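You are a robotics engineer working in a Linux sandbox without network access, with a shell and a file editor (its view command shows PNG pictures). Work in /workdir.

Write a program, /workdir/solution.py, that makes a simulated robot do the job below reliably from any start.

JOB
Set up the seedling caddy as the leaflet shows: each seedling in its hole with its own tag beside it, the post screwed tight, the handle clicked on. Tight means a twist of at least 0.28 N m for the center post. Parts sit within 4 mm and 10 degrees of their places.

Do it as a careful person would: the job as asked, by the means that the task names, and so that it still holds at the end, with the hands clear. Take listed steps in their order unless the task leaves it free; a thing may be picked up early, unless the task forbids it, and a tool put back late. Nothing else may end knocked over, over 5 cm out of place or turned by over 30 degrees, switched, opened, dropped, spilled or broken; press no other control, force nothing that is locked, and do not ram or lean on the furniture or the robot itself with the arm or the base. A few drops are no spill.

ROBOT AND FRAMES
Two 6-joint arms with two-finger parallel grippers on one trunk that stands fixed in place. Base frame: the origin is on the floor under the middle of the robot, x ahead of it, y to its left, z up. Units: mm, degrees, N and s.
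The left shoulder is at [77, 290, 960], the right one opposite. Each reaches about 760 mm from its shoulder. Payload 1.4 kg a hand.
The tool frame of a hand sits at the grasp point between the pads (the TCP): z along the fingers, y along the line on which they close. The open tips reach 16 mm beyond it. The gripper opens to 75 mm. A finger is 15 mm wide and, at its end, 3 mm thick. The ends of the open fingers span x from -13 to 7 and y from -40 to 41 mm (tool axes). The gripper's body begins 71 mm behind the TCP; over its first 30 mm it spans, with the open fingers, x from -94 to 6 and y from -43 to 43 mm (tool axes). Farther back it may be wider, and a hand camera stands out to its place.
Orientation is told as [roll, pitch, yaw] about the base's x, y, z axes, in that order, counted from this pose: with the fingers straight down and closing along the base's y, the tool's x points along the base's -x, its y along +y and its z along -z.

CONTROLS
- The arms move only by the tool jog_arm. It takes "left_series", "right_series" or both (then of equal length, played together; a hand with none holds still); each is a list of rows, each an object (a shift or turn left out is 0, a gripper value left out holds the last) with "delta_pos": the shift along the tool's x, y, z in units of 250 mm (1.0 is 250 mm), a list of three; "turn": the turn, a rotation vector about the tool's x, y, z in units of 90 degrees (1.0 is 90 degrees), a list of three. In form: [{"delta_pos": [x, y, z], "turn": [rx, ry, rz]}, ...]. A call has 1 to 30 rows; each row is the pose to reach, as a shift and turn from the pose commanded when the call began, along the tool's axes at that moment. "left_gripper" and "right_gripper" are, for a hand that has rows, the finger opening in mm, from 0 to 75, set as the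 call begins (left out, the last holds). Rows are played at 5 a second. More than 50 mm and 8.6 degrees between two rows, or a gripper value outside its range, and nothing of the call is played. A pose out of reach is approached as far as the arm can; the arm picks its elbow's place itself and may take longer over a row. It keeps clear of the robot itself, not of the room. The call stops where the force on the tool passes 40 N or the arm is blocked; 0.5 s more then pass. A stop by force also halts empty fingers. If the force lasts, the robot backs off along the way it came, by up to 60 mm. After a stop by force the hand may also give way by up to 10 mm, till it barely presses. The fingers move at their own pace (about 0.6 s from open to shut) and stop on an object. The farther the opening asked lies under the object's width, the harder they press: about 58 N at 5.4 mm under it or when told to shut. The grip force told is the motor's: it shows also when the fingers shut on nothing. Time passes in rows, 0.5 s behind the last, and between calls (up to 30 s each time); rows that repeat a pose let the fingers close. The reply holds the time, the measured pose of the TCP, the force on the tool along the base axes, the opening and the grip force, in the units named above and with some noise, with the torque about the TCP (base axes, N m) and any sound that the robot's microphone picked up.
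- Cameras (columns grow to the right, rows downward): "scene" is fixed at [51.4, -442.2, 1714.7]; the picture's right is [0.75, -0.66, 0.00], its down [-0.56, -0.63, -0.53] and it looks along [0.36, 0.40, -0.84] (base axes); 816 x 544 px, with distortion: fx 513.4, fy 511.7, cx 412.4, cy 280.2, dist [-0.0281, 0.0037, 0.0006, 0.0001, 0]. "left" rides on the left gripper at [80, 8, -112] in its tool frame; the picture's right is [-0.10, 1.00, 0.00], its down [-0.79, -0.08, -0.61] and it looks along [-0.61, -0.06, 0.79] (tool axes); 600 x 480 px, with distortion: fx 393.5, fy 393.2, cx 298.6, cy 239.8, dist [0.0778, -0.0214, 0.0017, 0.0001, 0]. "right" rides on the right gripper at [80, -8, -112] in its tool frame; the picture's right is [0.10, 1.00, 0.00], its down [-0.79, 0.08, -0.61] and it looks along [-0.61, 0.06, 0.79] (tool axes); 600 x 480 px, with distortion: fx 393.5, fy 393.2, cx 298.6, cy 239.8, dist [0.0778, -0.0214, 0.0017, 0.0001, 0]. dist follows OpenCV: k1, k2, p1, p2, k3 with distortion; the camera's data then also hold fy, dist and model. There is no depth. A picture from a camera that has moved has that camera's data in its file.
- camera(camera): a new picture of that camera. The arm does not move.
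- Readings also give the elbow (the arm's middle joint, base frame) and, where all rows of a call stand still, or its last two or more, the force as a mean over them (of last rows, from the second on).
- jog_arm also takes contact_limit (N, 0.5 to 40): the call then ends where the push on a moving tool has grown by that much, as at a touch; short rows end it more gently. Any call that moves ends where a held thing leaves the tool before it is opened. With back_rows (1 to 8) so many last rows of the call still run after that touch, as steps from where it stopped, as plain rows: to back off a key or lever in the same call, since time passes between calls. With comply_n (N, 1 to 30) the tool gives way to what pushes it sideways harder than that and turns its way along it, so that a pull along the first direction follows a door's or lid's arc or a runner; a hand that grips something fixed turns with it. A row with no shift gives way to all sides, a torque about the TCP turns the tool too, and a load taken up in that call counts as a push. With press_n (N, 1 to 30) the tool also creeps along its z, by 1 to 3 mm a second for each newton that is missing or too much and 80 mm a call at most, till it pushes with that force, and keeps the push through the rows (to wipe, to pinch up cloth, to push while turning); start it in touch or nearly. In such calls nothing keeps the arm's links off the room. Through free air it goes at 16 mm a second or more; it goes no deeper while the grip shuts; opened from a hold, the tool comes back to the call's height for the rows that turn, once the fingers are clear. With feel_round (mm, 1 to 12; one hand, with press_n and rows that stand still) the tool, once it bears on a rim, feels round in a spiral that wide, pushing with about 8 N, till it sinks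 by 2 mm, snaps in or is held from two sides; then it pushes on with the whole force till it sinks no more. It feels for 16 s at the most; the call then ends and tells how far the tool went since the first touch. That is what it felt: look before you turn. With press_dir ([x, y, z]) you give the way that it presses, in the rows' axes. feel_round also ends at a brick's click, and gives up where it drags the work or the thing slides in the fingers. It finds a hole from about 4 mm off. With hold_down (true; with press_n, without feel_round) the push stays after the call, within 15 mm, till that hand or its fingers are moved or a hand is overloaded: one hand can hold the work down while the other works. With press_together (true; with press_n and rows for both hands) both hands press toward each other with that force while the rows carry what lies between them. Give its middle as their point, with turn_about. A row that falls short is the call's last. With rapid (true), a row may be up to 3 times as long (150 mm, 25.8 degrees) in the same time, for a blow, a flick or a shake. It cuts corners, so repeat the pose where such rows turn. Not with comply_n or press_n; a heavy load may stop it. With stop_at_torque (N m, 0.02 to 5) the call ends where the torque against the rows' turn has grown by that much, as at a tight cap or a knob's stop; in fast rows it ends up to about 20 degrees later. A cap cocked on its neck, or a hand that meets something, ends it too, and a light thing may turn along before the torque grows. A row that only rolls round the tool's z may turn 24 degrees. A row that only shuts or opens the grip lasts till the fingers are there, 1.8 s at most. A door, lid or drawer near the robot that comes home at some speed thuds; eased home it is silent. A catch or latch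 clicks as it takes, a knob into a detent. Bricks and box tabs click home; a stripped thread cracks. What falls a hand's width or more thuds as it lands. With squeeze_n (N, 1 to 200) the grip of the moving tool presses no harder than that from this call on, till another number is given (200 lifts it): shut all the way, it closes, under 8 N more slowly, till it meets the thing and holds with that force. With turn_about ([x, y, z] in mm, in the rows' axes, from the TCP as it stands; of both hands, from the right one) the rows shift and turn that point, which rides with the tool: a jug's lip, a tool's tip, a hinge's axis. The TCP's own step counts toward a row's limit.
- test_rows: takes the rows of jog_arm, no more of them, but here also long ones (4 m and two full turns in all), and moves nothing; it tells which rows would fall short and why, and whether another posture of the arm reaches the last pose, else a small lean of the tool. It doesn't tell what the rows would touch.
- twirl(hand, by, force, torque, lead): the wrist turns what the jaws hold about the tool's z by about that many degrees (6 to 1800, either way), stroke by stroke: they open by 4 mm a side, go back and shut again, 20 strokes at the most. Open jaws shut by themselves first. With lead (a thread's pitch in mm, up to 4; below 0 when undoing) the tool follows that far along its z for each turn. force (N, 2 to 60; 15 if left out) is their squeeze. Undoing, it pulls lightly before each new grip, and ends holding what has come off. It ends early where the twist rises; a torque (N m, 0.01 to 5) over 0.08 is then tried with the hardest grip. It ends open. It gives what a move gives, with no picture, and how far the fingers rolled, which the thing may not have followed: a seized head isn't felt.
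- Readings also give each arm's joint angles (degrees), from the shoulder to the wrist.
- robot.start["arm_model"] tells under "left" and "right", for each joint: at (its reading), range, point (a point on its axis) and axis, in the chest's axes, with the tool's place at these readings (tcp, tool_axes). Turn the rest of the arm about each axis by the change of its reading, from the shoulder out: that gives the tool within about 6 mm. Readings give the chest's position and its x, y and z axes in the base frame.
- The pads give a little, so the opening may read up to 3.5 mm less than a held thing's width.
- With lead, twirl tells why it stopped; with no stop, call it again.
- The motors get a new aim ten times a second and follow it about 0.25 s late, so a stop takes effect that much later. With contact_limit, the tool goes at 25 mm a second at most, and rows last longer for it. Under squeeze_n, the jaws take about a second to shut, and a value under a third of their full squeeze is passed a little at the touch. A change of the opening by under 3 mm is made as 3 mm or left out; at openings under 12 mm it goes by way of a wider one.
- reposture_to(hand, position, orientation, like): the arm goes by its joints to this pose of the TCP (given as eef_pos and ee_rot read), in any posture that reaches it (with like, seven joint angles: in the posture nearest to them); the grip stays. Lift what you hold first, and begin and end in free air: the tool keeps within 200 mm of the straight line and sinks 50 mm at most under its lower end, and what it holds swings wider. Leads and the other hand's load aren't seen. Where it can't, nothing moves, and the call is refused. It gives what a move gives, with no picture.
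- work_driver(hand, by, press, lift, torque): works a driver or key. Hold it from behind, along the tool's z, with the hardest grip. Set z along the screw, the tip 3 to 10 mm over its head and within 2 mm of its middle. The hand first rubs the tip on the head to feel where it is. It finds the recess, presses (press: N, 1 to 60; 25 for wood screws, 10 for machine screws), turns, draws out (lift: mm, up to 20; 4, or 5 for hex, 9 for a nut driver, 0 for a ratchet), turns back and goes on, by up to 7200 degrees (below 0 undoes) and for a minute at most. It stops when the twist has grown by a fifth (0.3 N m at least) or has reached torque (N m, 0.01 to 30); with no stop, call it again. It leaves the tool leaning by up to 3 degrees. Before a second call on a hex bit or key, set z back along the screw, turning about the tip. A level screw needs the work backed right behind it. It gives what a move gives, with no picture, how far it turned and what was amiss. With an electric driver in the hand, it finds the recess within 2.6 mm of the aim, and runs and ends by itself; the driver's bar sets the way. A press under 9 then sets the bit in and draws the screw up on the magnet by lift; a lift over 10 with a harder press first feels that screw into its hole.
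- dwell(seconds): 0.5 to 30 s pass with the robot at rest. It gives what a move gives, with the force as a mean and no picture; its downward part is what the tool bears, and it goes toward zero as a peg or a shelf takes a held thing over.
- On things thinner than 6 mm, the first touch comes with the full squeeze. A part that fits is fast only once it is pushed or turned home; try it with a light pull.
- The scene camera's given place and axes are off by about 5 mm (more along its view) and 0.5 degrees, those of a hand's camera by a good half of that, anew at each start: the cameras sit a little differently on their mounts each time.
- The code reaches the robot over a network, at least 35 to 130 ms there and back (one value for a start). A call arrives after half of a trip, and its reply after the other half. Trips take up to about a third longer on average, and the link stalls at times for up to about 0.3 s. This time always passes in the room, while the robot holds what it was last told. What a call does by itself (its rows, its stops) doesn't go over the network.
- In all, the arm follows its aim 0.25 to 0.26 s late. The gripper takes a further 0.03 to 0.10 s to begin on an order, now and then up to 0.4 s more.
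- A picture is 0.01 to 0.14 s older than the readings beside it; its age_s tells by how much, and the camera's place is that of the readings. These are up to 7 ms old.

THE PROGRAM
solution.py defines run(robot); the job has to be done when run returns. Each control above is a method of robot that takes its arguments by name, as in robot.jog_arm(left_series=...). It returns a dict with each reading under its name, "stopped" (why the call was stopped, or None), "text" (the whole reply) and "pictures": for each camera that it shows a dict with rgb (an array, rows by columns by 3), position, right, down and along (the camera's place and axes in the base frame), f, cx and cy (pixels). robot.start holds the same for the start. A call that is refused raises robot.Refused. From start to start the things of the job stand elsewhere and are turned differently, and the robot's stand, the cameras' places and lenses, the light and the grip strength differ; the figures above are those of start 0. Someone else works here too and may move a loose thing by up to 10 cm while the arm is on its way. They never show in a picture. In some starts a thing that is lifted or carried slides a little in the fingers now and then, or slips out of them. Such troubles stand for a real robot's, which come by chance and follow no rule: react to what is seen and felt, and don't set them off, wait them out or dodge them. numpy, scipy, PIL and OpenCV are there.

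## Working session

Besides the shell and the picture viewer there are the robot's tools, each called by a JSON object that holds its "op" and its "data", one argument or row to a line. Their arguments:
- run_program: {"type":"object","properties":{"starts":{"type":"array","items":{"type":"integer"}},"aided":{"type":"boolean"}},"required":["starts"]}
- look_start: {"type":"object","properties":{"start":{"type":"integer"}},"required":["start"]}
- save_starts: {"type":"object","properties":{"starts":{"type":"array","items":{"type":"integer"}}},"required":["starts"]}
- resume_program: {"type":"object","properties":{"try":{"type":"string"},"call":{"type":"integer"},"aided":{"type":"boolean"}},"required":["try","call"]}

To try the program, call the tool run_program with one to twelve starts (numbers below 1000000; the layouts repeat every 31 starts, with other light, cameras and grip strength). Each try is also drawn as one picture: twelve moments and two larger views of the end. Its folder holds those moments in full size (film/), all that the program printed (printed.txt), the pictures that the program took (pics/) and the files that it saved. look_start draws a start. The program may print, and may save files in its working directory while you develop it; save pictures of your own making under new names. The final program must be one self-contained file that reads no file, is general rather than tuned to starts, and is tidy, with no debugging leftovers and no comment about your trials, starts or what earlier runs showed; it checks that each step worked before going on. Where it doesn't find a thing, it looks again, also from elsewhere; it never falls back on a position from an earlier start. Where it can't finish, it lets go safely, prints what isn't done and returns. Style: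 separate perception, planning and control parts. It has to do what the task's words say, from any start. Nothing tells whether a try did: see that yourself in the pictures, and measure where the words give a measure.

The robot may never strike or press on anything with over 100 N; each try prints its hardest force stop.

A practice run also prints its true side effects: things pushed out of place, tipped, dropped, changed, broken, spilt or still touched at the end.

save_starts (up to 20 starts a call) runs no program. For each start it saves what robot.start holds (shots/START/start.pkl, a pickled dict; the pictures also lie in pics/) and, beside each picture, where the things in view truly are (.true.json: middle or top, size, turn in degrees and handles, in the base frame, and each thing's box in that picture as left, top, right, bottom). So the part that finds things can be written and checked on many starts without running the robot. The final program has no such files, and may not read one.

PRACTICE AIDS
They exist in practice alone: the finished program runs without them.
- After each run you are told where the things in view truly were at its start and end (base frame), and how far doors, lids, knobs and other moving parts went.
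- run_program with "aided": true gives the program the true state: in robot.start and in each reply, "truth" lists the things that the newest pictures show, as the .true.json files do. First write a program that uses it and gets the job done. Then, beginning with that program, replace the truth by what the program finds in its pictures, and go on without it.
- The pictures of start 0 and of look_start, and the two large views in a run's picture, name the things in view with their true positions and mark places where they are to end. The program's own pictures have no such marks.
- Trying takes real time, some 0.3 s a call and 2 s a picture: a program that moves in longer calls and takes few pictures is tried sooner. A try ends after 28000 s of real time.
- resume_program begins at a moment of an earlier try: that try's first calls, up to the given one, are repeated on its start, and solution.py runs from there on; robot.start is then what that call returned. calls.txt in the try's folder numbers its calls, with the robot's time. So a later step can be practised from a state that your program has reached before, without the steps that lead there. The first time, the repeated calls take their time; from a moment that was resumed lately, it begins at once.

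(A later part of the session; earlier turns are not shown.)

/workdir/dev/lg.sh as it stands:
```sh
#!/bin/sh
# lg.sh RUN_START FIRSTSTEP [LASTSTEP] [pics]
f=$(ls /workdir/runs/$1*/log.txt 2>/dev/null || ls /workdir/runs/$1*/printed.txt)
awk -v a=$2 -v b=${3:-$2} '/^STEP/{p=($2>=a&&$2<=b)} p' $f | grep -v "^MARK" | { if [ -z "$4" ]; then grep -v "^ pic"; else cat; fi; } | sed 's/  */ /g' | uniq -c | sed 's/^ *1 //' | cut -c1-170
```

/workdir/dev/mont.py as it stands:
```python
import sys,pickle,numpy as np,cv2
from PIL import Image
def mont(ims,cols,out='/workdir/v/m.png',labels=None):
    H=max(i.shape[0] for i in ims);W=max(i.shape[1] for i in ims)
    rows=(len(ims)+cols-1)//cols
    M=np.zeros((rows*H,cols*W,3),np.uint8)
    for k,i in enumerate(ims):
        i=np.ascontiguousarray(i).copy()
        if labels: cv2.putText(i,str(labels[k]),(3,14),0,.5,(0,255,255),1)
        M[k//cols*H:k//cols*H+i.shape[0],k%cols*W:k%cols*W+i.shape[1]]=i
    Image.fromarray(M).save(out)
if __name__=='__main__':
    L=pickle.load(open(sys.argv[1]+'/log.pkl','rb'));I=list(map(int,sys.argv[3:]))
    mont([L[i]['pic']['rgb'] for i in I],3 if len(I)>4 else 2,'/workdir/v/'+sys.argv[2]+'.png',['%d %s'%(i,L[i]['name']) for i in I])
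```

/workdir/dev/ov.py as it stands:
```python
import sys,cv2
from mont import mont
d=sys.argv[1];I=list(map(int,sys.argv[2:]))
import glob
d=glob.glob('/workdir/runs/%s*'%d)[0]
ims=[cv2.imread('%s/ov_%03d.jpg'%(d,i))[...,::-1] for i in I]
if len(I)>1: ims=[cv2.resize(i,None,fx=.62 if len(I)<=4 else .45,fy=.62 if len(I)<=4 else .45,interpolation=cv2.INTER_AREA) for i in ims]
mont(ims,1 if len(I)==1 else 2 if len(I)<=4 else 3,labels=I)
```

{"op": "run_program", "data": {
  "starts": [217,219,220,222,224,226,229,231,241,242,244,246],
  "aided": true
}}

```text
start 217: the program ran to its end; ended at 1394 s after 615 calls; force stops 0; side effects: none; picture: runs/048_start217/film.png
truly, at the start (base frame, mm): cup plate middle [523.0, 423.0, 764.0], turned -77.0 degrees; collard seedling middle [599.0, -111.0, 794.0], turned -100.0 degrees; collard tag middle [409.0, -280.0, 778.0], turned -90.0 degrees; kohlrabi seedling middle [497.0, -116.0, 794.0], turned -176.0 degrees; kohlrabi tag middle [359.0, -280.0, 778.0], turned -90.0 degrees; mustard seedling middle [599.0, -195.0, 795.0], turned -88.0 degrees; mustard tag middle [359.0, -110.0, 778.0], turned -90.0 degrees; mustard seedling middle [520.0, -314.0, 795.0], turned 35.0 degrees; mustard tag middle [409.0, -195.0, 778.0], turned -90.0 degrees; collard seedling middle [504.0, -196.0, 794.0], turned -88.0 degrees; collard tag middle [409.0, -110.0, 778.0], turned -90.0 degrees; kohlrabi seedling middle [596.0, -346.0, 794.0], turned -92.0 degrees; kohlrabi tag middle [359.0, -195.0, 778.0], turned -90.0 degrees; center post middle [308.0, 291.0, 757.0], turned 135.0 degrees; carry handle middle [343.0, 375.0, 761.0], turned -35.0 degrees; caddy board middle [494.0, 80.0, 754.0], turned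 -90.0 degrees
truly, at the end (base frame, mm): cup plate middle [514.0, 80.0, 783.0], turned -90.0 degrees; collard seedling middle [471.0, 160.0, 798.0], turned -94.0 degrees; collard tag middle [599.0, 81.0, 808.0], turned -90.0 degrees; kohlrabi seedling middle [470.0, 80.0, 798.0], turned 121.0 degrees; kohlrabi tag middle [599.0, 1.0, 808.0], turned -90.0 degrees; mustard seedling middle [558.0, 159.0, 799.0], turned -56.0 degrees; mustard tag middle [599.0, 161.0, 808.0], turned -90.0 degrees; mustard seedling middle [470.0, 1.0, 799.0], turned 91.0 degrees; mustard tag middle [429.0, 0.0, 808.0], turned -88.0 degrees; collard seedling middle [558.0, 79.0, 798.0], turned 4.0 degrees; collard tag middle [429.0, 160.0, 808.0], turned -90.0 degrees; kohlrabi seedling middle [557.0, 0.0, 798.0], turned 5.0 degrees; kohlrabi tag middle [429.0, 80.0, 808.0], turned -89.0 degrees; center post middle [514.0, 80.0, 851.0], turned -140.0 degrees; carry handle middle [514.0, 80.0, 911.0], turned 91.0 degrees

start 219: the program ran to its end; ended at 1464 s after 668 calls; force stops 0; side effects: none; picture: runs/048_start219/film.png
truly, at the start (base frame, mm): cup plate middle [564.0, 384.0, 764.0], turned -90.0 degrees; collard seedling middle [649.0, -111.0, 794.0], turned -100.0 degrees; collard tag middle [459.0, -280.0, 778.0], turned -90.0 degrees; kohlrabi seedling middle [569.0, -93.0, 794.0], turned 113.0 degrees; kohlrabi tag middle [409.0, -280.0, 778.0], turned -90.0 degrees; mustard seedling middle [673.0, -206.0, 795.0], turned -93.0 degrees; mustard tag middle [409.0, -110.0, 778.0], turned -90.0 degrees; mustard seedling middle [568.0, -295.0, 795.0], turned -122.0 degrees; mustard tag middle [459.0, -195.0, 778.0], turned -90.0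 degrees; collard seedling middle [510.0, -188.0, 794.0], turned 27.0 degrees; collard tag middle [459.0, -110.0, 778.0], turned -90.0 degrees; kohlrabi seedling middle [672.0, -314.0, 794.0], turned -126.0 degrees; kohlrabi tag middle [409.0, -195.0, 778.0], turned -90.0 degrees; center post middle [430.0, 304.0, 762.0], turned -77.0 degrees; carry handle middle [349.0, 442.0, 751.0], turned 91.0 degrees; caddy board middle [544.0, 80.0, 754.0], turned -90.0 degrees
truly, at the end (base frame, mm): cup plate middle [545.0, 78.0, 783.0], turned -92.0 degrees; collard seedling middle [505.0, 158.0, 798.0], turned -59.0 degrees; collard tag middle [628.0, 75.0, 808.0], turned -92.0 degrees; kohlrabi seedling middle [502.0, 78.0, 798.0], turned 143.0 degrees; kohlrabi tag middle [626.0, -5.0, 808.0], turned -92.0 degrees; mustard seedling middle [590.0, 156.0, 799.0], turned -54.0 degrees; mustard tag middle [631.0, 155.0, 808.0], turned -92.0 degrees; mustard seedling middle [500.0, -2.0, 799.0], turned -61.0 degrees; mustard tag middle [456.0, 1.0, 808.0], turned -92.0 degrees; collard seedling middle [588.0, 78.0, 798.0], turned 88.0 degrees; collard tag middle [461.0, 160.0, 808.0], turned -92.0 degrees; kohlrabi seedling middle [586.0, -4.0, 798.0], turned -102.0 degrees; kohlrabi tag middle [458.0, 81.0, 808.0], turned -92.0 degrees; center post middle [545.0, 79.0, 851.0], turned -162.0 degrees; carry handle middle [545.0, 79.0, 911.0], turned 89.0 degrees

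start 220: the program ran to its end; ended at 1248 s after 575 calls; force stops 0; side effects: none; picture: runs/048_start220/film.png
truly, at the start (base frame, mm): cup plate middle [466.0, 354.0, 764.0], turned -170.0 degrees; collard seedling middle [581.0, -172.0, 794.0], turned -98.0 degrees; collard tag middle [359.0, -330.0, 778.0], turned -90.0 degrees; kohlrabi seedling middle [410.0, -172.0, 794.0], turned 18.0 degrees; kohlrabi tag middle [309.0, -330.0, 778.0], turned -90.0 degrees; mustard seedling middle [549.0, -245.0, 795.0], turned -88.0 degrees; mustard tag middle [309.0, -160.0, 778.0], turned -90.0 degrees; mustard seedling middle [476.0, -330.0, 795.0], turned -80.0 degrees; mustard tag middle [359.0, -245.0, 778.0], turned -90.0 degrees; collard seedling middle [454.0, -246.0, 794.0], turned -88.0 degrees; collard tag middle [359.0, -160.0, 778.0], turned -90.0 degrees; kohlrabi seedling middle [549.0, -330.0, 794.0], turned -76.0 degrees; kohlrabi tag middle [309.0, -245.0, 778.0], turned -90.0 degrees; center post middle [295.0, 210.0, 762.0], turned -71.0 degrees; carry handle middle [256.0, 309.0, 755.0], turned -78.0 degrees; caddy board middle [444.0, 30.0, 754.0], turned -90.0 degrees
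truly, at the end (base frame, mm): cup plate middle [466.0, 32.0, 783.0], turned -90.0 degrees; collard seedling middle [423.0, 110.0, 798.0], turned -115.0 degrees; collard tag middle [554.0, 32.0, 808.0], turned -90.0 degrees; kohlrabi seedling middle [425.0, 32.0, 798.0], turned -36.0 degrees; kohlrabi tag middle [551.0, -48.0, 808.0], turned -90.0 degrees; mustard seedling middle [510.0, 110.0, 799.0], turned -126.0 degrees; mustard tag middle [551.0, 111.0, 808.0], turned -90.0 degrees; mustard seedling middle [424.0, -47.0, 799.0], turned 177.0 degrees; mustard tag middle [381.0, -47.0, 808.0], turned -90.0 degrees; collard seedling middle [510.0, 30.0, 798.0], turned -137.0 degrees; collard tag middle [382.0, 112.0, 808.0], turned -90.0 degrees; kohlrabi seedling middle [510.0, -48.0, 798.0], turned -87.0 degrees; kohlrabi tag middle [382.0, 33.0, 808.0], turned -90.0 degrees; center post middle [467.0, 31.0, 851.0], turned 65.0 degrees; carry handle middle [467.0, 31.0, 911.0], turned 89.0 degrees

start 222: the program ran to its end; ended at 1451 s after 653 calls; force stops 0; side effects: none; picture: runs/048_start222/film.png
truly, at the start (base frame, mm): cup plate middle [583.0, 499.0, 763.0], turned 92.0 degrees; collard seedling middle [599.0, -60.0, 794.0], turned -100.0 degrees; collard tag middle [409.0, -230.0, 778.0], turned -90.0 degrees; kohlrabi seedling middle [497.0, -39.0, 794.0], turned -64.0 degrees; kohlrabi tag middle [359.0, -230.0, 778.0], turned -90.0 degrees; mustard seedling middle [602.0, -175.0, 795.0], turned -104.0 degrees; mustard tag middle [359.0, -60.0, 778.0], turned -90.0 degrees; mustard seedling middle [469.0, -266.0, 795.0], turned -54.0 degrees; mustard tag middle [409.0, -145.0, 778.0], turned -90.0 degrees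; collard seedling middle [477.0, -147.0, 794.0], turned 95.0 degrees; collard tag middle [409.0, -60.0, 778.0], turned -90.0 degrees; kohlrabi seedling middle [581.0, -367.0, 763.0], turned -43.0 degrees; kohlrabi tag middle [359.0, -145.0, 778.0], turned -90.0 degrees; center post middle [331.0, 378.0, 759.0], turned 154.0 degrees; carry handle middle [325.0, 450.0, 761.0], turned 140.0 degrees; caddy board middle [494.0, 130.0, 754.0], turned -90.0 degrees
truly, at the end (base frame, mm): cup plate middle [513.0, 138.0, 783.0], turned 77.0 degrees; collard seedling middle [490.0, 224.0, 798.0], turned -113.0 degrees; collard tag middle [596.0, 119.0, 808.0], turned -104.0 degrees; kohlrabi seedling middle [471.0, 148.0, 798.0], turned -14.0 degrees; kohlrabi tag middle [576.0, 41.0, 808.0], turned -103.0 degrees; mustard seedling middle [575.0, 206.0, 799.0], turned -112.0 degrees; mustard tag middle [615.0, 197.0, 808.0], turned -103.0 degrees; mustard seedling middle [453.0, 69.0, 799.0], turned 48.0 degrees; mustard tag middle [415.0, 79.0, 808.0], turned -103.0 degrees; collard seedling middle [554.0, 128.0, 798.0], turned 112.0 degrees; collard tag middle [449.0, 236.0, 808.0], turned -103.0 degrees; kohlrabi seedling middle [538.0, 49.0, 798.0], turned -5.0 degrees; kohlrabi tag middle [431.0, 158.0, 808.0], turned -104.0 degrees; center post middle [514.0, 138.0, 851.0], turned 27.0 degrees; carry handle middle [514.0, 138.0, 911.0], turned 76.0 degrees

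start 224: the program ran to its end; ended at 1555 s after 693 calls; force stops 0; side effects: none; picture: runs/048_start224/film.png
truly, at the start (base frame, mm): cup plate middle [557.0, 289.0, 764.0], turned -83.0 degrees; collard seedling middle [660.0, -213.0, 794.0], turned 90.0 degrees; collard tag middle [459.0, -380.0, 778.0], turned -90.0 degrees; kohlrabi seedling middle [554.0, -210.0, 794.0], turned -100.0 degrees; kohlrabi tag middle [409.0, -380.0, 778.0], turned -90.0 degrees; mustard seedling middle [679.0, -339.0, 795.0], turned -70.0 degrees; mustard tag middle [409.0, -210.0, 778.0], turned -90.0 degrees; mustard seedling middle [601.0, -372.0, 795.0], turned -82.0 degrees; mustard tag middle [459.0, -295.0, 778.0], turned -90.0 degrees; collard seedling middle [554.0, -296.0, 794.0], turned -88.0 degrees; collard tag middle [459.0, -210.0, 778.0], turned -90.0 degrees; kohlrabi seedling middle [617.0, -522.0, 764.0], turned -2.0 degrees; kohlrabi tag middle [409.0, -295.0, 778.0], turned -90.0 degrees; center post middle [360.0, 196.0, 757.0], turned -104.0 degrees; carry handle middle [404.0, 364.0, 761.0], turned 94.0 degrees; caddy board middle [544.0, -20.0, 754.0], turned -90.0 degrees
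truly, at the end (base frame, mm): cup plate middle [545.0, -13.0, 783.0], turned -90.0 degrees; collard seedling middle [502.0, 67.0, 798.0], turned 79.0 degrees; collard tag middle [628.0, -13.0, 808.0], turned -90.0 degrees; kohlrabi seedling middle [587.0, -95.0, 798.0], turned 177.0 degrees; kohlrabi tag middle [628.0, -93.0, 808.0], turned -90.0 degrees; mustard seedling middle [589.0, 66.0, 799.0], turned -60.0 degrees; mustard tag middle [458.0, -93.0, 808.0], turned -90.0 degrees; mustard seedling middle [501.0, -95.0, 799.0], turned -114.0 degrees; mustard tag middle [628.0, 66.0, 808.0], turned -90.0 degrees; collard seedling middle [588.0, -14.0, 798.0], turned -12.0 degrees; collard tag middle [458.0, 68.0, 808.0], turned -90.0 degrees; kohlrabi seedling middle [501.0, -13.0, 798.0], turned 31.0 degrees; kohlrabi tag middle [458.0, -12.0, 808.0], turned -90.0 degrees; center post middle [546.0, -14.0, 851.0], turned 59.0 degrees; carry handle middle [546.0, -14.0, 911.0], turned 90.0 degrees

start 226: the program ran to its end; ended at 373 s after 167 calls; force stops 0; side effects: none; picture: runs/048_start226/film.png
truly, at the start (base frame, mm): cup plate middle [544.0, 365.0, 764.0], turned -90.0 degrees; collard seedling middle [599.0, -111.0, 794.0], turned -100.0 degrees; collard tag middle [409.0, -280.0, 778.0], turned -90.0 degrees; kohlrabi seedling middle [519.0, -91.0, 794.0], turned -47.0 degrees; kohlrabi tag middle [359.0, -280.0, 778.0], turned -90.0 degrees; mustard seedling middle [613.0, -199.0, 795.0], turned -36.0 degrees; mustard tag middle [359.0, -110.0, 778.0], turned -90.0 degrees; mustard seedling middle [515.0, -260.0, 795.0], turned -79.0 degrees; mustard tag middle [409.0, -195.0, 778.0], turned -90.0 degrees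; collard seedling middle [529.0, -181.0, 794.0], turned 7.0 degrees; collard tag middle [409.0, -110.0, 778.0], turned -90.0 degrees; kohlrabi seedling middle [599.0, -346.0, 794.0], turned -23.0 degrees; kohlrabi tag middle [359.0, -195.0, 778.0], turned -90.0 degrees; center post middle [306.0, 360.0, 752.0], turned 162.0 degrees; carry handle middle [355.0, 432.0, 761.0], turned -136.0 degrees; caddy board middle [494.0, 80.0, 754.0], turned -90.0 degrees
truly, at the end (base frame, mm): cup plate middle [514.0, 80.0, 783.0], turned -90.0 degrees; collard seedling middle [599.0, -111.0, 794.0], turned -100.0 degrees; collard tag middle [409.0, -280.0, 778.0], turned -90.0 degrees; kohlrabi seedling middle [519.0, -90.0, 794.0], turned -47.0 degrees; kohlrabi tag middle [359.0, -280.0, 778.0], turned -90.0 degrees; mustard seedling middle [559.0, 159.0, 799.0], turned -54.0 degrees; mustard seedling middle [515.0, -260.0, 795.0], turned -79.0 degrees; mustard tag middle [409.0, -195.0, 778.0], turned -90.0 degrees; collard seedling middle [558.0, 79.0, 798.0], turned 87.0 degrees; kohlrabi seedling middle [525.0, -135.0, 774.0], turned 62.0 degrees; kohlrabi tag middle [359.0, -195.0, 778.0], turned -90.0 degrees; center post middle [306.0, 360.0, 752.0], turned 162.0 degrees; carry handle middle [355.0, 432.0, 761.0], turned -136.0 degrees

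start 229: the program ran to its end; ended at 1327 s after 615 calls; force stops 0; side effects: none; picture: runs/048_start229/film.png
truly, at the start (base frame, mm): cup plate middle [594.0, 315.0, 764.0], turned -90.0 degrees; collard seedling middle [649.0, -161.0, 794.0], turned -100.0 degrees; collard tag middle [459.0, -330.0, 778.0], turned -90.0 degrees; kohlrabi seedling middle [520.0, -171.0, 794.0], turned 87.0 degrees; kohlrabi tag middle [409.0, -330.0, 778.0], turned -90.0 degrees; mustard seedling middle [646.0, -264.0, 795.0], turned 37.0 degrees; mustard tag middle [409.0, -160.0, 778.0], turned -90.0 degrees; mustard seedling middle [560.0, -365.0, 795.0], turned 147.0 degrees; mustard tag middle [459.0, -245.0, 778.0], turned -90.0 degrees; collard seedling middle [554.0, -246.0, 794.0], turned -88.0 degrees; collard tag middle [459.0, -160.0, 778.0], turned -90.0 degrees; kohlrabi seedling middle [665.0, -364.0, 794.0], turned -97.0 degrees; kohlrabi tag middle [409.0, -245.0, 778.0], turned -90.0 degrees; center post middle [412.0, 262.0, 762.0], turned -177.0 degrees; carry handle middle [388.0, 401.0, 761.0], turned -4.0 degrees; caddy board middle [544.0, 30.0, 754.0], turned -90.0 degrees
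truly, at the end (base frame, mm): cup plate middle [547.0, 27.0, 783.0], turned -95.0 degrees; collard seedling middle [511.0, 111.0, 798.0], turned -90.0 degrees; collard tag middle [630.0, 19.0, 808.0], turned -95.0 degrees; kohlrabi seedling middle [503.0, 32.0, 798.0], turned 172.0 degrees; kohlrabi tag middle [622.0, -60.0, 808.0], turned -95.0 degrees; mustard seedling middle [597.0, 103.0, 799.0], turned 76.0 degrees; mustard tag middle [637.0, 99.0, 808.0], turned -95.0 degrees; mustard seedling middle [497.0, -50.0, 799.0], turned -107.0 degrees; mustard tag middle [453.0, -45.0, 808.0], turned -95.0 degrees; collard seedling middle [591.0, 25.0, 798.0], turned -3.0 degrees; collard tag middle [468.0, 115.0, 808.0], turned -95.0 degrees; kohlrabi seedling middle [583.0, -55.0, 798.0], turned -50.0 degrees; kohlrabi tag middle [460.0, 35.0, 808.0], turned -95.0 degrees; center post middle [547.0, 27.0, 851.0], turned 54.0 degrees; carry handle middle [547.0, 27.0, 911.0], turned 86.0 degrees

start 231: the program ran to its end; ended at 1399 s after 657 calls; force stops 0; side effects: none; picture: runs/048_start231/film.png
truly, at the start (base frame, mm): cup plate middle [496.0, 446.0, 764.0], turned 95.0 degrees; collard seedling middle [549.0, -10.0, 794.0], turned -100.0 degrees; collard tag middle [359.0, -180.0, 778.0], turned -90.0 degrees; kohlrabi seedling middle [423.0, 9.0, 794.0], turned 77.0 degrees; kohlrabi tag middle [309.0, -180.0, 778.0], turned -90.0 degrees; mustard seedling middle [549.0, -95.0, 795.0], turned -88.0 degrees; mustard tag middle [309.0, -10.0, 778.0], turned -90.0 degrees; mustard seedling middle [453.0, -163.0, 795.0], turned 93.0 degrees; mustard tag middle [359.0, -95.0, 778.0], turned -90.0 degrees; collard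 seedling middle [454.0, -95.0, 794.0], turned -88.0 degrees; collard tag middle [359.0, -10.0, 778.0], turned -90.0 degrees; kohlrabi seedling middle [574.0, -169.0, 794.0], turned -143.0 degrees; kohlrabi tag middle [309.0, -95.0, 778.0], turned -90.0 degrees; center post middle [273.0, 371.0, 760.0], turned 167.0 degrees; carry handle middle [255.0, 510.0, 755.0], turned 64.0 degrees; caddy board middle [444.0, 180.0, 754.0], turned -90.0 degrees
truly, at the end (base frame, mm): cup plate middle [467.0, 181.0, 783.0], turned 92.0 degrees; collard seedling middle [421.0, 259.0, 798.0], turned -19.0 degrees; collard tag middle [550.0, 184.0, 808.0], turned -89.0 degrees; kohlrabi seedling middle [422.0, 180.0, 798.0], turned 41.0 degrees; kohlrabi tag middle [556.0, 104.0, 808.0], turned -88.0 degrees; mustard seedling middle [507.0, 262.0, 799.0], turned -94.0 degrees; mustard tag middle [547.0, 264.0, 808.0], turned -88.0 degrees; mustard seedling middle [424.0, 100.0, 799.0], turned 133.0 degrees; mustard tag middle [382.0, 99.0, 808.0], turned -88.0 degrees; collard seedling middle [509.0, 183.0, 798.0], turned 33.0 degrees; collard tag middle [377.0, 254.0, 808.0], turned -87.0 degrees; kohlrabi seedling middle [512.0, 101.0, 798.0], turned -83.0 degrees; kohlrabi tag middle [382.0, 179.0, 808.0], turned -88.0 degrees; center post middle [467.0, 181.0, 851.0], turned -173.0 degrees; carry handle middle [467.0, 181.0, 911.0], turned 92.0 degrees; dosing cup middle [654.0, -580.0, 925.0], turned -90.0 degrees

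start 241: the program ran to its end; ended at 1513 s after 715 calls; force stops 0; side effects: none; picture: runs/048_start241/film.png
truly, at the start (base frame, mm): cup plate middle [594.0, 365.0, 764.0], turned -90.0 degrees; collard seedling middle [649.0, -110.0, 794.0], turned -100.0 degrees; collard tag middle [459.0, -280.0, 778.0], turned -90.0 degrees; kohlrabi seedling middle [504.0, -91.0, 794.0], turned 77.0 degrees; kohlrabi tag middle [409.0, -280.0, 778.0], turned -90.0 degrees; mustard seedling middle [667.0, -222.0, 795.0], turned -101.0 degrees; mustard tag middle [409.0, -110.0, 778.0], turned -90.0 degrees; mustard seedling middle [522.0, -318.0, 795.0], turned 36.0 degrees; mustard tag middle [459.0, -195.0, 778.0], turned -90.0 degrees; collard seedling middle [532.0, -204.0, 794.0], turned 145.0 degrees; collard tag middle [459.0, -110.0, 778.0], turned -90.0 degrees; kohlrabi seedling middle [662.0, -419.0, 764.0], turned 179.0 degrees; kohlrabi tag middle [409.0, -195.0, 778.0], turned -90.0 degrees; center post middle [398.0, 301.0, 762.0], turned -128.0 degrees; caddy board middle [544.0, 80.0, 754.0], turned -90.0 degrees; green drip tray middle [564.0, 80.0, 780.0], turned -90.0 degrees
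truly, at the end (base frame, mm): cup plate middle [544.0, 77.0, 783.0], turned -92.0 degrees; collard seedling middle [503.0, 157.0, 798.0], turned -70.0 degrees; collard tag middle [626.0, 75.0, 808.0], turned -92.0 degrees; kohlrabi seedling middle [499.0, 78.0, 798.0], turned 127.0 degrees; kohlrabi tag middle [624.0, -5.0, 808.0], turned -92.0 degrees; mustard seedling middle [587.0, 156.0, 799.0], turned -157.0 degrees; mustard tag middle [628.0, 155.0, 808.0], turned -92.0 degrees; mustard seedling middle [497.0, -2.0, 799.0], turned 133.0 degrees; mustard tag middle [454.0, 0.0, 808.0], turned -92.0 degrees; collard seedling middle [585.0, 75.0, 798.0], turned -161.0 degrees; collard tag middle [459.0, 160.0, 808.0], turned -92.0 degrees; kohlrabi seedling middle [584.0, -4.0, 798.0], turned -27.0 degrees; kohlrabi tag middle [456.0, 80.0, 808.0], turned -92.0 degrees; center post middle [543.0, 78.0, 851.0], turned 70.0 degrees; carry handle middle [543.0, 78.0, 911.0], turned 90.0 degrees

start 242: the program ran to its end; ended at 1538 s after 685 calls; force stops 0; side effects: none; picture: runs/048_start242/film.png
truly, at the start (base frame, mm): cup plate middle [544.0, 415.0, 764.0], turned -90.0 degrees; collard seedling middle [599.0, -60.0, 794.0], turned -100.0 degrees; collard tag middle [409.0, -230.0, 778.0], turned -90.0 degrees; kohlrabi seedling middle [464.0, -42.0, 794.0], turned -74.0 degrees; kohlrabi tag middle [359.0, -230.0, 778.0], turned -90.0 degrees; mustard seedling middle [631.0, -137.0, 795.0], turned 64.0 degrees; mustard tag middle [359.0, -60.0, 778.0], turned -90.0 degrees; mustard seedling middle [453.0, -243.0, 795.0], turned 172.0 degrees; mustard tag middle [409.0, -145.0, 778.0], turned -90.0 degrees; collard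 seedling middle [500.0, -158.0, 794.0], turned -171.0 degrees; collard tag middle [409.0, -60.0, 778.0], turned -90.0 degrees; kohlrabi seedling middle [630.0, -284.0, 794.0], turned 86.0 degrees; kohlrabi tag middle [359.0, -145.0, 778.0], turned -90.0 degrees; center post middle [312.0, 378.0, 758.0], turned 172.0 degrees; carry handle middle [306.0, 479.0, 755.0], turned -104.0 degrees; caddy board middle [494.0, 130.0, 754.0], turned -90.0 degrees
truly, at the end (base frame, mm): cup plate middle [514.0, 130.0, 783.0], turned -91.0 degrees; collard seedling middle [472.0, 211.0, 798.0], turned -70.0 degrees; collard tag middle [600.0, 129.0, 808.0], turned -90.0 degrees; kohlrabi seedling middle [472.0, 130.0, 798.0], turned -37.0 degrees; kohlrabi tag middle [598.0, 49.0, 808.0], turned -91.0 degrees; mustard seedling middle [558.0, 210.0, 799.0], turned 45.0 degrees; mustard tag middle [600.0, 209.0, 808.0], turned -90.0 degrees; mustard seedling middle [471.0, 49.0, 799.0], turned -74.0 degrees; mustard tag middle [428.0, 52.0, 808.0], turned -89.0 degrees; collard seedling middle [557.0, 131.0, 798.0], turned 131.0 degrees; collard tag middle [431.0, 211.0, 808.0], turned -91.0 degrees; kohlrabi seedling middle [557.0, 51.0, 798.0], turned 57.0 degrees; kohlrabi tag middle [430.0, 131.0, 808.0], turned -91.0 degrees; center post middle [514.0, 130.0, 851.0], turned 81.0 degrees; carry handle middle [514.0, 130.0, 911.0], turned 88.0 degrees

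start 244: the program ran to its end; ended at 1451 s after 674 calls; force stops 0; side effects: none; picture: runs/048_start244/film.png
truly, at the start (base frame, mm): cup plate middle [544.0, 315.0, 764.0], turned -90.0 degrees; collard seedling middle [599.0, -161.0, 794.0], turned -100.0 degrees; collard tag middle [409.0, -330.0, 778.0], turned -90.0 degrees; kohlrabi seedling middle [523.0, -176.0, 794.0], turned 1.0 degrees; kohlrabi tag middle [359.0, -330.0, 778.0], turned -90.0 degrees; mustard seedling middle [617.0, -262.0, 795.0], turned 178.0 degrees; mustard tag middle [359.0, -160.0, 778.0], turned -90.0 degrees; mustard seedling middle [514.0, -365.0, 795.0], turned -113.0 degrees; mustard tag middle [409.0, -245.0, 778.0], turned -90.0 degrees; collard seedling middle [504.0, -246.0, 794.0], turned -88.0 degrees; collard tag middle [409.0, -160.0, 778.0], turned -90.0 degrees; kohlrabi seedling middle [574.0, -444.0, 764.0], turned 156.0 degrees; kohlrabi tag middle [359.0, -245.0, 778.0], turned -90.0 degrees; center post middle [320.0, 266.0, 759.0], turned -177.0 degrees; carry handle middle [363.0, 387.0, 761.0], turned 176.0 degrees; caddy board middle [494.0, 30.0, 754.0], turned -90.0 degrees
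truly, at the end (base frame, mm): cup plate middle [513.0, 31.0, 783.0], turned -91.0 degrees; collard seedling middle [470.0, 110.0, 798.0], turned -71.0 degrees; collard tag middle [598.0, 30.0, 808.0], turned -90.0 degrees; kohlrabi seedling middle [469.0, 30.0, 798.0], turned -53.0 degrees; kohlrabi tag middle [597.0, -49.0, 808.0], turned -91.0 degrees; mustard seedling middle [556.0, 109.0, 799.0], turned -152.0 degrees; mustard tag middle [601.0, 110.0, 808.0], turned -91.0 degrees; mustard seedling middle [469.0, -50.0, 799.0], turned 12.0 degrees; mustard tag middle [427.0, -48.0, 808.0], turned -88.0 degrees; collard seedling middle [555.0, 30.0, 798.0], turned -119.0 degrees; collard tag middle [426.0, 112.0, 808.0], turned -91.0 degrees; kohlrabi seedling middle [555.0, -51.0, 798.0], turned -47.0 degrees; kohlrabi tag middle [427.0, 32.0, 808.0], turned -90.0 degrees; center post middle [513.0, 30.0, 851.0], turned 77.0 degrees; carry handle middle [513.0, 30.0, 911.0], turned 89.0 degrees

start 246: the program ran to its end; ended at 1321 s after 581 calls; force stops 0; side effects: none; picture: runs/048_start246/film.png
truly, at the start (base frame, mm): cup plate middle [543.0, 523.0, 764.0], turned -173.0 degrees; collard seedling middle [599.0, -10.0, 794.0], turned -100.0 degrees; collard tag middle [409.0, -180.0, 778.0], turned -90.0 degrees; kohlrabi seedling middle [521.0, 18.0, 794.0], turned 84.0 degrees; kohlrabi tag middle [359.0, -180.0, 778.0], turned -90.0 degrees; mustard seedling middle [599.0, -95.0, 795.0], turned -88.0 degrees; mustard tag middle [359.0, -10.0, 778.0], turned -90.0 degrees; mustard tag middle [409.0, -95.0, 778.0], turned -90.0 degrees; collard seedling middle [473.0, -132.0, 794.0], turned 153.0 degrees;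 collard tag middle [409.0, -10.0, 778.0], turned -90.0 degrees; kohlrabi seedling middle [608.0, -216.0, 794.0], turned -26.0 degrees; kohlrabi tag middle [359.0, -95.0, 778.0], turned -90.0 degrees; center post middle [309.0, 416.0, 757.0], turned 166.0 degrees; carry handle middle [346.0, 541.0, 761.0], turned -78.0 degrees; caddy board middle [494.0, 180.0, 754.0], turned -90.0 degrees; green drip tray middle [514.0, 180.0, 780.0], turned -90.0 degrees
truly, at the end (base frame, mm): cup plate middle [515.0, 182.0, 783.0], turned 90.0 degrees; collard seedling middle [472.0, 262.0, 798.0], turned -29.0 degrees; collard tag middle [600.0, 181.0, 808.0], turned -90.0 degrees; kohlrabi seedling middle [471.0, 181.0, 798.0], turned 152.0 degrees; kohlrabi tag middle [600.0, 101.0, 808.0], turned -90.0 degrees; mustard seedling middle [558.0, 262.0, 799.0], turned -102.0 degrees; mustard tag middle [601.0, 261.0, 808.0], turned -90.0 degrees; mustard seedling middle [470.0, 101.0, 799.0], turned 130.0 degrees; mustard tag middle [430.0, 102.0, 808.0], turned -90.0 degrees; collard seedling middle [557.0, 182.0, 798.0], turned -167.0 degrees; collard tag middle [430.0, 262.0, 808.0], turned -90.0 degrees; kohlrabi seedling middle [558.0, 102.0, 798.0], turned -69.0 degrees; kohlrabi tag middle [430.0, 181.0, 808.0], turned -90.0 degrees; center post middle [516.0, 182.0, 851.0], turned -148.0 degrees; carry handle middle [516.0, 182.0, 911.0], turned 89.0 degrees
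```

```bash
cd /workdir/runs; for d in 048_*; do echo "== $d"; grep -E "Trouble|FAILED|   ! " $d/log.txt | grep -v "torque grew\|'snap'" | cut -c1-170 | uniq -c; done; cd ../dev; ./lg.sh 048_start226 5 5 pics | tail -40
```

```text
== 048_start217
      1 Trouble: the collard seedling is not where it was
== 048_start219
      1    ! SHORT 456 ['left hand out of reach, approached as far as the arm can: row 2 (row 2: the arm would meet the other arm; short by 4.0 mm and 0.0 degrees)']
      1 Trouble: the left arm stopped: it cannot get there
== 048_start220
      1 Trouble: the handle has slid in the fingers
== 048_start222
== 048_start224
== 048_start226
      1    ! 127 stopped in row 11 (right hand): the held thing left the tool; the commanded pose is now the measured one {'heard': 'thud'}
      1 Trouble: the right arm stopped: stopped in row 11 (right hand): the held thing left the tool; the commanded pose is now the measured one
      9 Trouble: there is no way to bring the kohlrabi seedling to its place
      1 FAILED set a kohlrabi seedling
== 048_start229
== 048_start231
      1    ! SHORT 463 ['left hand out of reach, approached as far as the arm can: row 9 (row 9: the arm would meet the other arm; short by 6.0 mm and 0.0 degrees)']
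      1 Trouble: the left arm stopped: it cannot get there
== 048_start241
      1 Trouble: the hand has no clear way
      2 Trouble: the kohlrabi seedling does not go down into its place
== 048_start242
      1 Trouble: the mustard seedling is not where it was
== 048_start244
== 048_start246
STEP 5 set a kohlrabi seedling t=241 real 218
 pic 32 c116 R 0.3s 16 PlSeSeSeSeSe | pl:23/31 se:30/74 
 pic 33 c118 R 0.3s 16 PlSeSeSeSeSe | pl:28/38 
PLAN t=249 kohlrabi seedling R cost 1.1 tilt 30>30 az 35>30 [ 43. -80. 4.] 
 before kohlrabi seedling seen [ 86.59 -426.1 0.53] yaw 5.8 tilt 0.6 true [ 85. -426. 44.] yaw -23.0 tilt 0 err [1.17 0.09 0.53]
 pic 34 c126 R 0.2s 16 SeSeSe | pl:14/18 se:120/135 
 width 46.0 3.1 [ 1.32 1.56 1.55 -1.43 -0.59 0.79]
 held kohlrabi seedling seen [ 84.22 -424.02 29.09] yaw 5.9 tilt 1.7 true [ 83. -427. 72.] yaw -23.0 tilt 2 err [1.66 1.75 1.07]
 ! 127 stopped in row 11 (right hand): the held thing left the tool; the commanded pose is now the measured one {'heard': 'thud'}
Trouble: the right arm stopped: stopped in row 11 (right hand): the held thing left the tool; the commanded pose is now the measured one
 pic 35 c133 R 1.1s 16 PlSeSeSeSeSeTaTaTaTaTaSe | pl:200/203 se:14/50 se:19/45 
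      9 Trouble: there is no way to bring the kohlrabi seedling to its place
FAILED set a kohlrabi seedling
 plate seen [-0.24 0.45 29.89] yaw -0.4 tilt 0.0 true [ 0. 0. 33.] yaw -90.0 tilt 0 err [-0.24 0.45 0.39]
 handle UNSEEN [-146.33 338.67 16.62] yaw 132.2 tilt 105.1 true [-159. 352. 11.] yaw -136.0 tilt 104 err [ 0.35 -0.42 0.79]
 kohlrabi seedling seen [ 5.14 -170.26 -2.54] yaw 6.6 tilt 0.9 true [ 5. -170. 44.] yaw -47.0 tilt 0 err [-0.36 0.25 -2.55]
 mustard seedling seen [44.23 79.14 4.19] yaw -15.4 tilt 0.8 true [45. 79. 49.] yaw -54.0 tilt 0 err [-0.34 0.57 -0.81]
 collard seedling seen [ 84.87 -190.17 0.65] yaw 6.3 tilt 1.0 true [ 85. -191. 44.] yaw -100.0 tilt 0 err [-0.07 1.61 0.64]
 collard seedling seen [44.13 -0.8 4.01] yaw 89.4 tilt 0.2 true [44. -1. 48.] yaw 87.0 tilt 0 err [0.19 0.36 0.01]
 mustard seedling seen [ 0.92 -339.42 0.32] yaw -11.4 tilt 0.1 true [ 1. -340. 45.] yaw -79.0 tilt 0 err [-0.13 0.54 -0.68]
 kohlrabi tag seen [-155.27 -274.39 0.16] yaw -0.0 tilt 0.1 true [-155. -275. 28.] yaw -90.0 tilt 0 err [-0.24 0.62 0.16]
 mustard tag UNSEEN [-154.36 -189.23 -0.13] yaw -179.9 tilt 0.4 true [-155. -190. 28.] yaw -90.0 tilt 0 err [ 0.8 0.65 -0.13]
 kohlrabi tag seen [-155.43 -359.51 0.15] yaw 0.2 tilt 0.3 true [-155. -360. 28.] yaw -90.0 tilt 0 err [-0.32 0.38 0.15]
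 mustard tag seen [-102.45 -274.47 0.22] yaw 180.0 tilt 3.5 true [-105. -275. 28.] yaw -90.0 tilt 0 err [0.87 0.32 0.17]
 collard tag seen [-105.54 -359.43 0.13] yaw 0.3 tilt 0.6 true [-105. -360. 28.] yaw -90.0 tilt 0 err [-0.33 0.39 0.12]
 collard tag seen [-105.01 -189.13 0.18] yaw -179.8 tilt 0.8 true [-105. -190. 28.] yaw -90.0 tilt 0 err [0.01 0.47 0.17]
 post UNSEEN [-206.56 333.22 -0.12] yaw 79.0 tilt 87.3 true [-208. 280. 2.] yaw 162.0 tilt 87 err [0.09 0.3 0.41]
 kohlrabi seedling seen [ 52.22 -199.96 17.32] yaw 2.7 tilt 86.0 true [ 11. -215. 24.] yaw 62.0 tilt 80 err [-0.02 0.03 -3.58]
END t=373 real 329
```

```bash
cd /workdir/dev; python3 ov.py 048_start226 33 34 35; ./lg.sh 048_start219 16 18 | head -60 | cut -c1-150
```

```text
STEP 16 screw the post tight t=912 real 1000
PLAN t=926 post L cost 1.5 tilt 36>50 az -73>45 [ 0. 0. 53.5] 
 before post seen [-122.36 174.35 8.96] yaw -117.4 tilt 86.2 true [-134. 224. 12.] yaw -77.0 tilt 87 err [0.12 1.96 0.47]
 width 26.4 54.9 [-1.6 2.36 -0.37 -1.04 -0.18 -1.13]
 held post seen [-123.03 173.65 43.83] yaw -115.3 tilt 86.2 true [-136. 223. 47.] yaw -84.0 tilt 87 err [0.05 1.93 0.31]
 peck [0. 0.] [0.33 0.15] 1.2 [-0.5, 0.2, 3.5]
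 spotted post seen [-39.36 1.39 58.43] yaw -135.3 tilt 0.8 true [-40. 1. 111.] yaw -133.0 tilt 1 err [ 0.3 -0.29 0.43]
 ! SHORT 456 ['left hand out of reach, approached as far as the arm can: row 2 (row 2: the arm would meet the other arm; short by 4.0 mm and 0.0 degre
Trouble: the left arm stopped: it cannot get there
 peck [0. 0.] [ 2.99 -0.37] -0.9 [-1.5, -0.7, 3.5]
 spotted post seen [-36.1 1.36 60.58] yaw -135.2 tilt 1.2 true [-38. 0. 113.] yaw -133.0 tilt 2 err [0.8 1.1 0.57]
 peck [-2.09 0.26] [-1.01 0.68] 6.2 [-0.2, 2.1, 1.0]
 spotted post seen [-40.19 2.42 53.45] yaw -135.4 tilt 0.2 true [-41. 2. 106.] yaw -133.0 tilt 0 err [0.65 0.36 0.45]
 down [-0.51 0.53 -0.61] [-0.2, 0.6, 1.2]
 after post seen [-40.29 2.3 53.06] yaw -135.4 tilt 0.6 true [-40. 2. 106.] yaw -133.0 tilt 0 err [-0.32 -0.26 0.06]
 twist [-0.05, -0.03, 0.06] [3.3, -2.1, 9.2] 26.1
 twist [0.03, 0.14, 0.1] [-6.2, 1.6, 7.4] 26.1
 stroke False
 post seen [-39.69 1.91 53.75] yaw -136.6 tilt 0.4 true [-40. 2. 106.] yaw -133.0 tilt 0 err [ 0.1 -0.41 0.75]
 twist [-0.06, 0.06, 0.0] [4.2, -2.7, 9.5] 25.7
 twist [0.05, -0.04, 0.06] [-8.4, 3.1, 4.7] 25.7
 stroke False
 post seen [-39.68 1.77 53.49] yaw -136.6 tilt 0.6 true [-40. 2. 105.] yaw 78.0 tilt 0 err [ 0.01 -0.68 1.48]
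 twist [-0.1, 0.0, 0.06] [4.5, -2.6, 9.9] 25.7
 twist [0.36, 0.63, 0.08] [-4.4, 0.5, 6.7] 25.7
 stroke False
 post seen [-39.74 1.23 53.15] yaw -136.8 tilt 0.7 true [-40. 2. 105.] yaw -72.0 tilt 0 err [-0.15 -1.23 1.15]
 twist [-0.08, 0.0, 0.06] [2.8, -1.1, 7.4] 26.1
 twist [-0.02, 0.0, 0.11] [-4.6, 1.8, 6.1] 26.1
 stroke False
 post seen [-39.48 1.68 52.34] yaw -135.9 tilt 0.5 true [-40. 2. 104.] yaw 138.0 tilt 0 err [ 0.22 -0.63 1.34]
 twist [-0.12, -0.12, 0.07] [-5.5, 2.2, 5.0] 25.7
 twist [0.2, 0.39, 0.07] [-3.9, 1.4, 7.4] 25.7
 stroke False
 post seen [-39.34 1.25 52.14] yaw -136.2 tilt 0.7 true [-40. 2. 104.] yaw -11.0 tilt 0 err [ 0.2 -1.18 1.14]
 twist [-0.02, 0.02, 0.04] [4.4, -2.5, 7.8] 25.7
 twist [0.01, -0.45, 0.09] [-9.1, 3.5, 4.7] 25.7
 stroke False
 post seen [-39.5 1.11 51.93] yaw -136.6 tilt 0.8 true [-40. 2. 103.] yaw -161.0 tilt 0 err [ 0.03 -1.44 1.93]
 twist [0.35, 0.58, 0.03] [5.3, -2.0, 11.1] 26.1
 twist [0.28, 0.75, 0.05] [-6.4, 3.4, 7.0] 26.1
 stroke False
 post seen [-39.24 0.81 51.19] yaw -136.4 tilt 0.7 true [-40. 1. 103.] yaw 48.0 tilt 0 err [ 0.33 -0.68 1.19]
 twist [-0.08, 0.11, 0.05] [-1.2, 1.5, 7.1] 25.7
 twist [0.24, 0.28, 0.02] [2.4, -1.3, 8.0] 25.7
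 stroke False
 post seen [-38.96 1.64 50.82] yaw -136.3 tilt 0.8 true [-40. 1. 102.] yaw -101.0 tilt 0 err [0.52 0.17 1.81]
 twist [-0.17, -0.19, 0.11] [4.2, -2.9, 10.7] 25.7
 twist [0.07, 0.34, 0.08] [-6.3, 2.2, 8.4] 25.7
 stroke False
 post seen [-39.33 1.08 49.8 ] yaw -136.2 tilt 0.6 true [-41. 1. 102.] yaw 109.0 tilt 0 err [ 1.29 -0.31 0.8 ]
 twist [0.17, 0.27, 0.06] [3.6, -2.0, 11.1] 26.1
 twist [0.2, 0.12, 0.64] [-7.1, 1.4, 7.7] 25.7
 stroke False
 post seen [-39.43 0.67 49.36] yaw -136.1 tilt 0.7 true [-40. 1. 101.] yaw -41.0 tilt 0 err [ 0.09 -0.73 1.36]
 twist [0.14, 0.19, 0.66] [-2.5, -0.2, 7.4] 26.1
 stroke True
 post seen [-39.37 0.89 49.02] yaw -136.7 tilt 0.7 true [-40. 1. 101.] yaw -161.0 tilt 0 err [ 0.19 -0.61 1.02]
STEP 17 put the caddy where it stood t=1268 real 1464
PLAN t=1272 post L cost 0.5 tilt 25>25 az -31>-30 [39.2 -0.51 49.14] 
```

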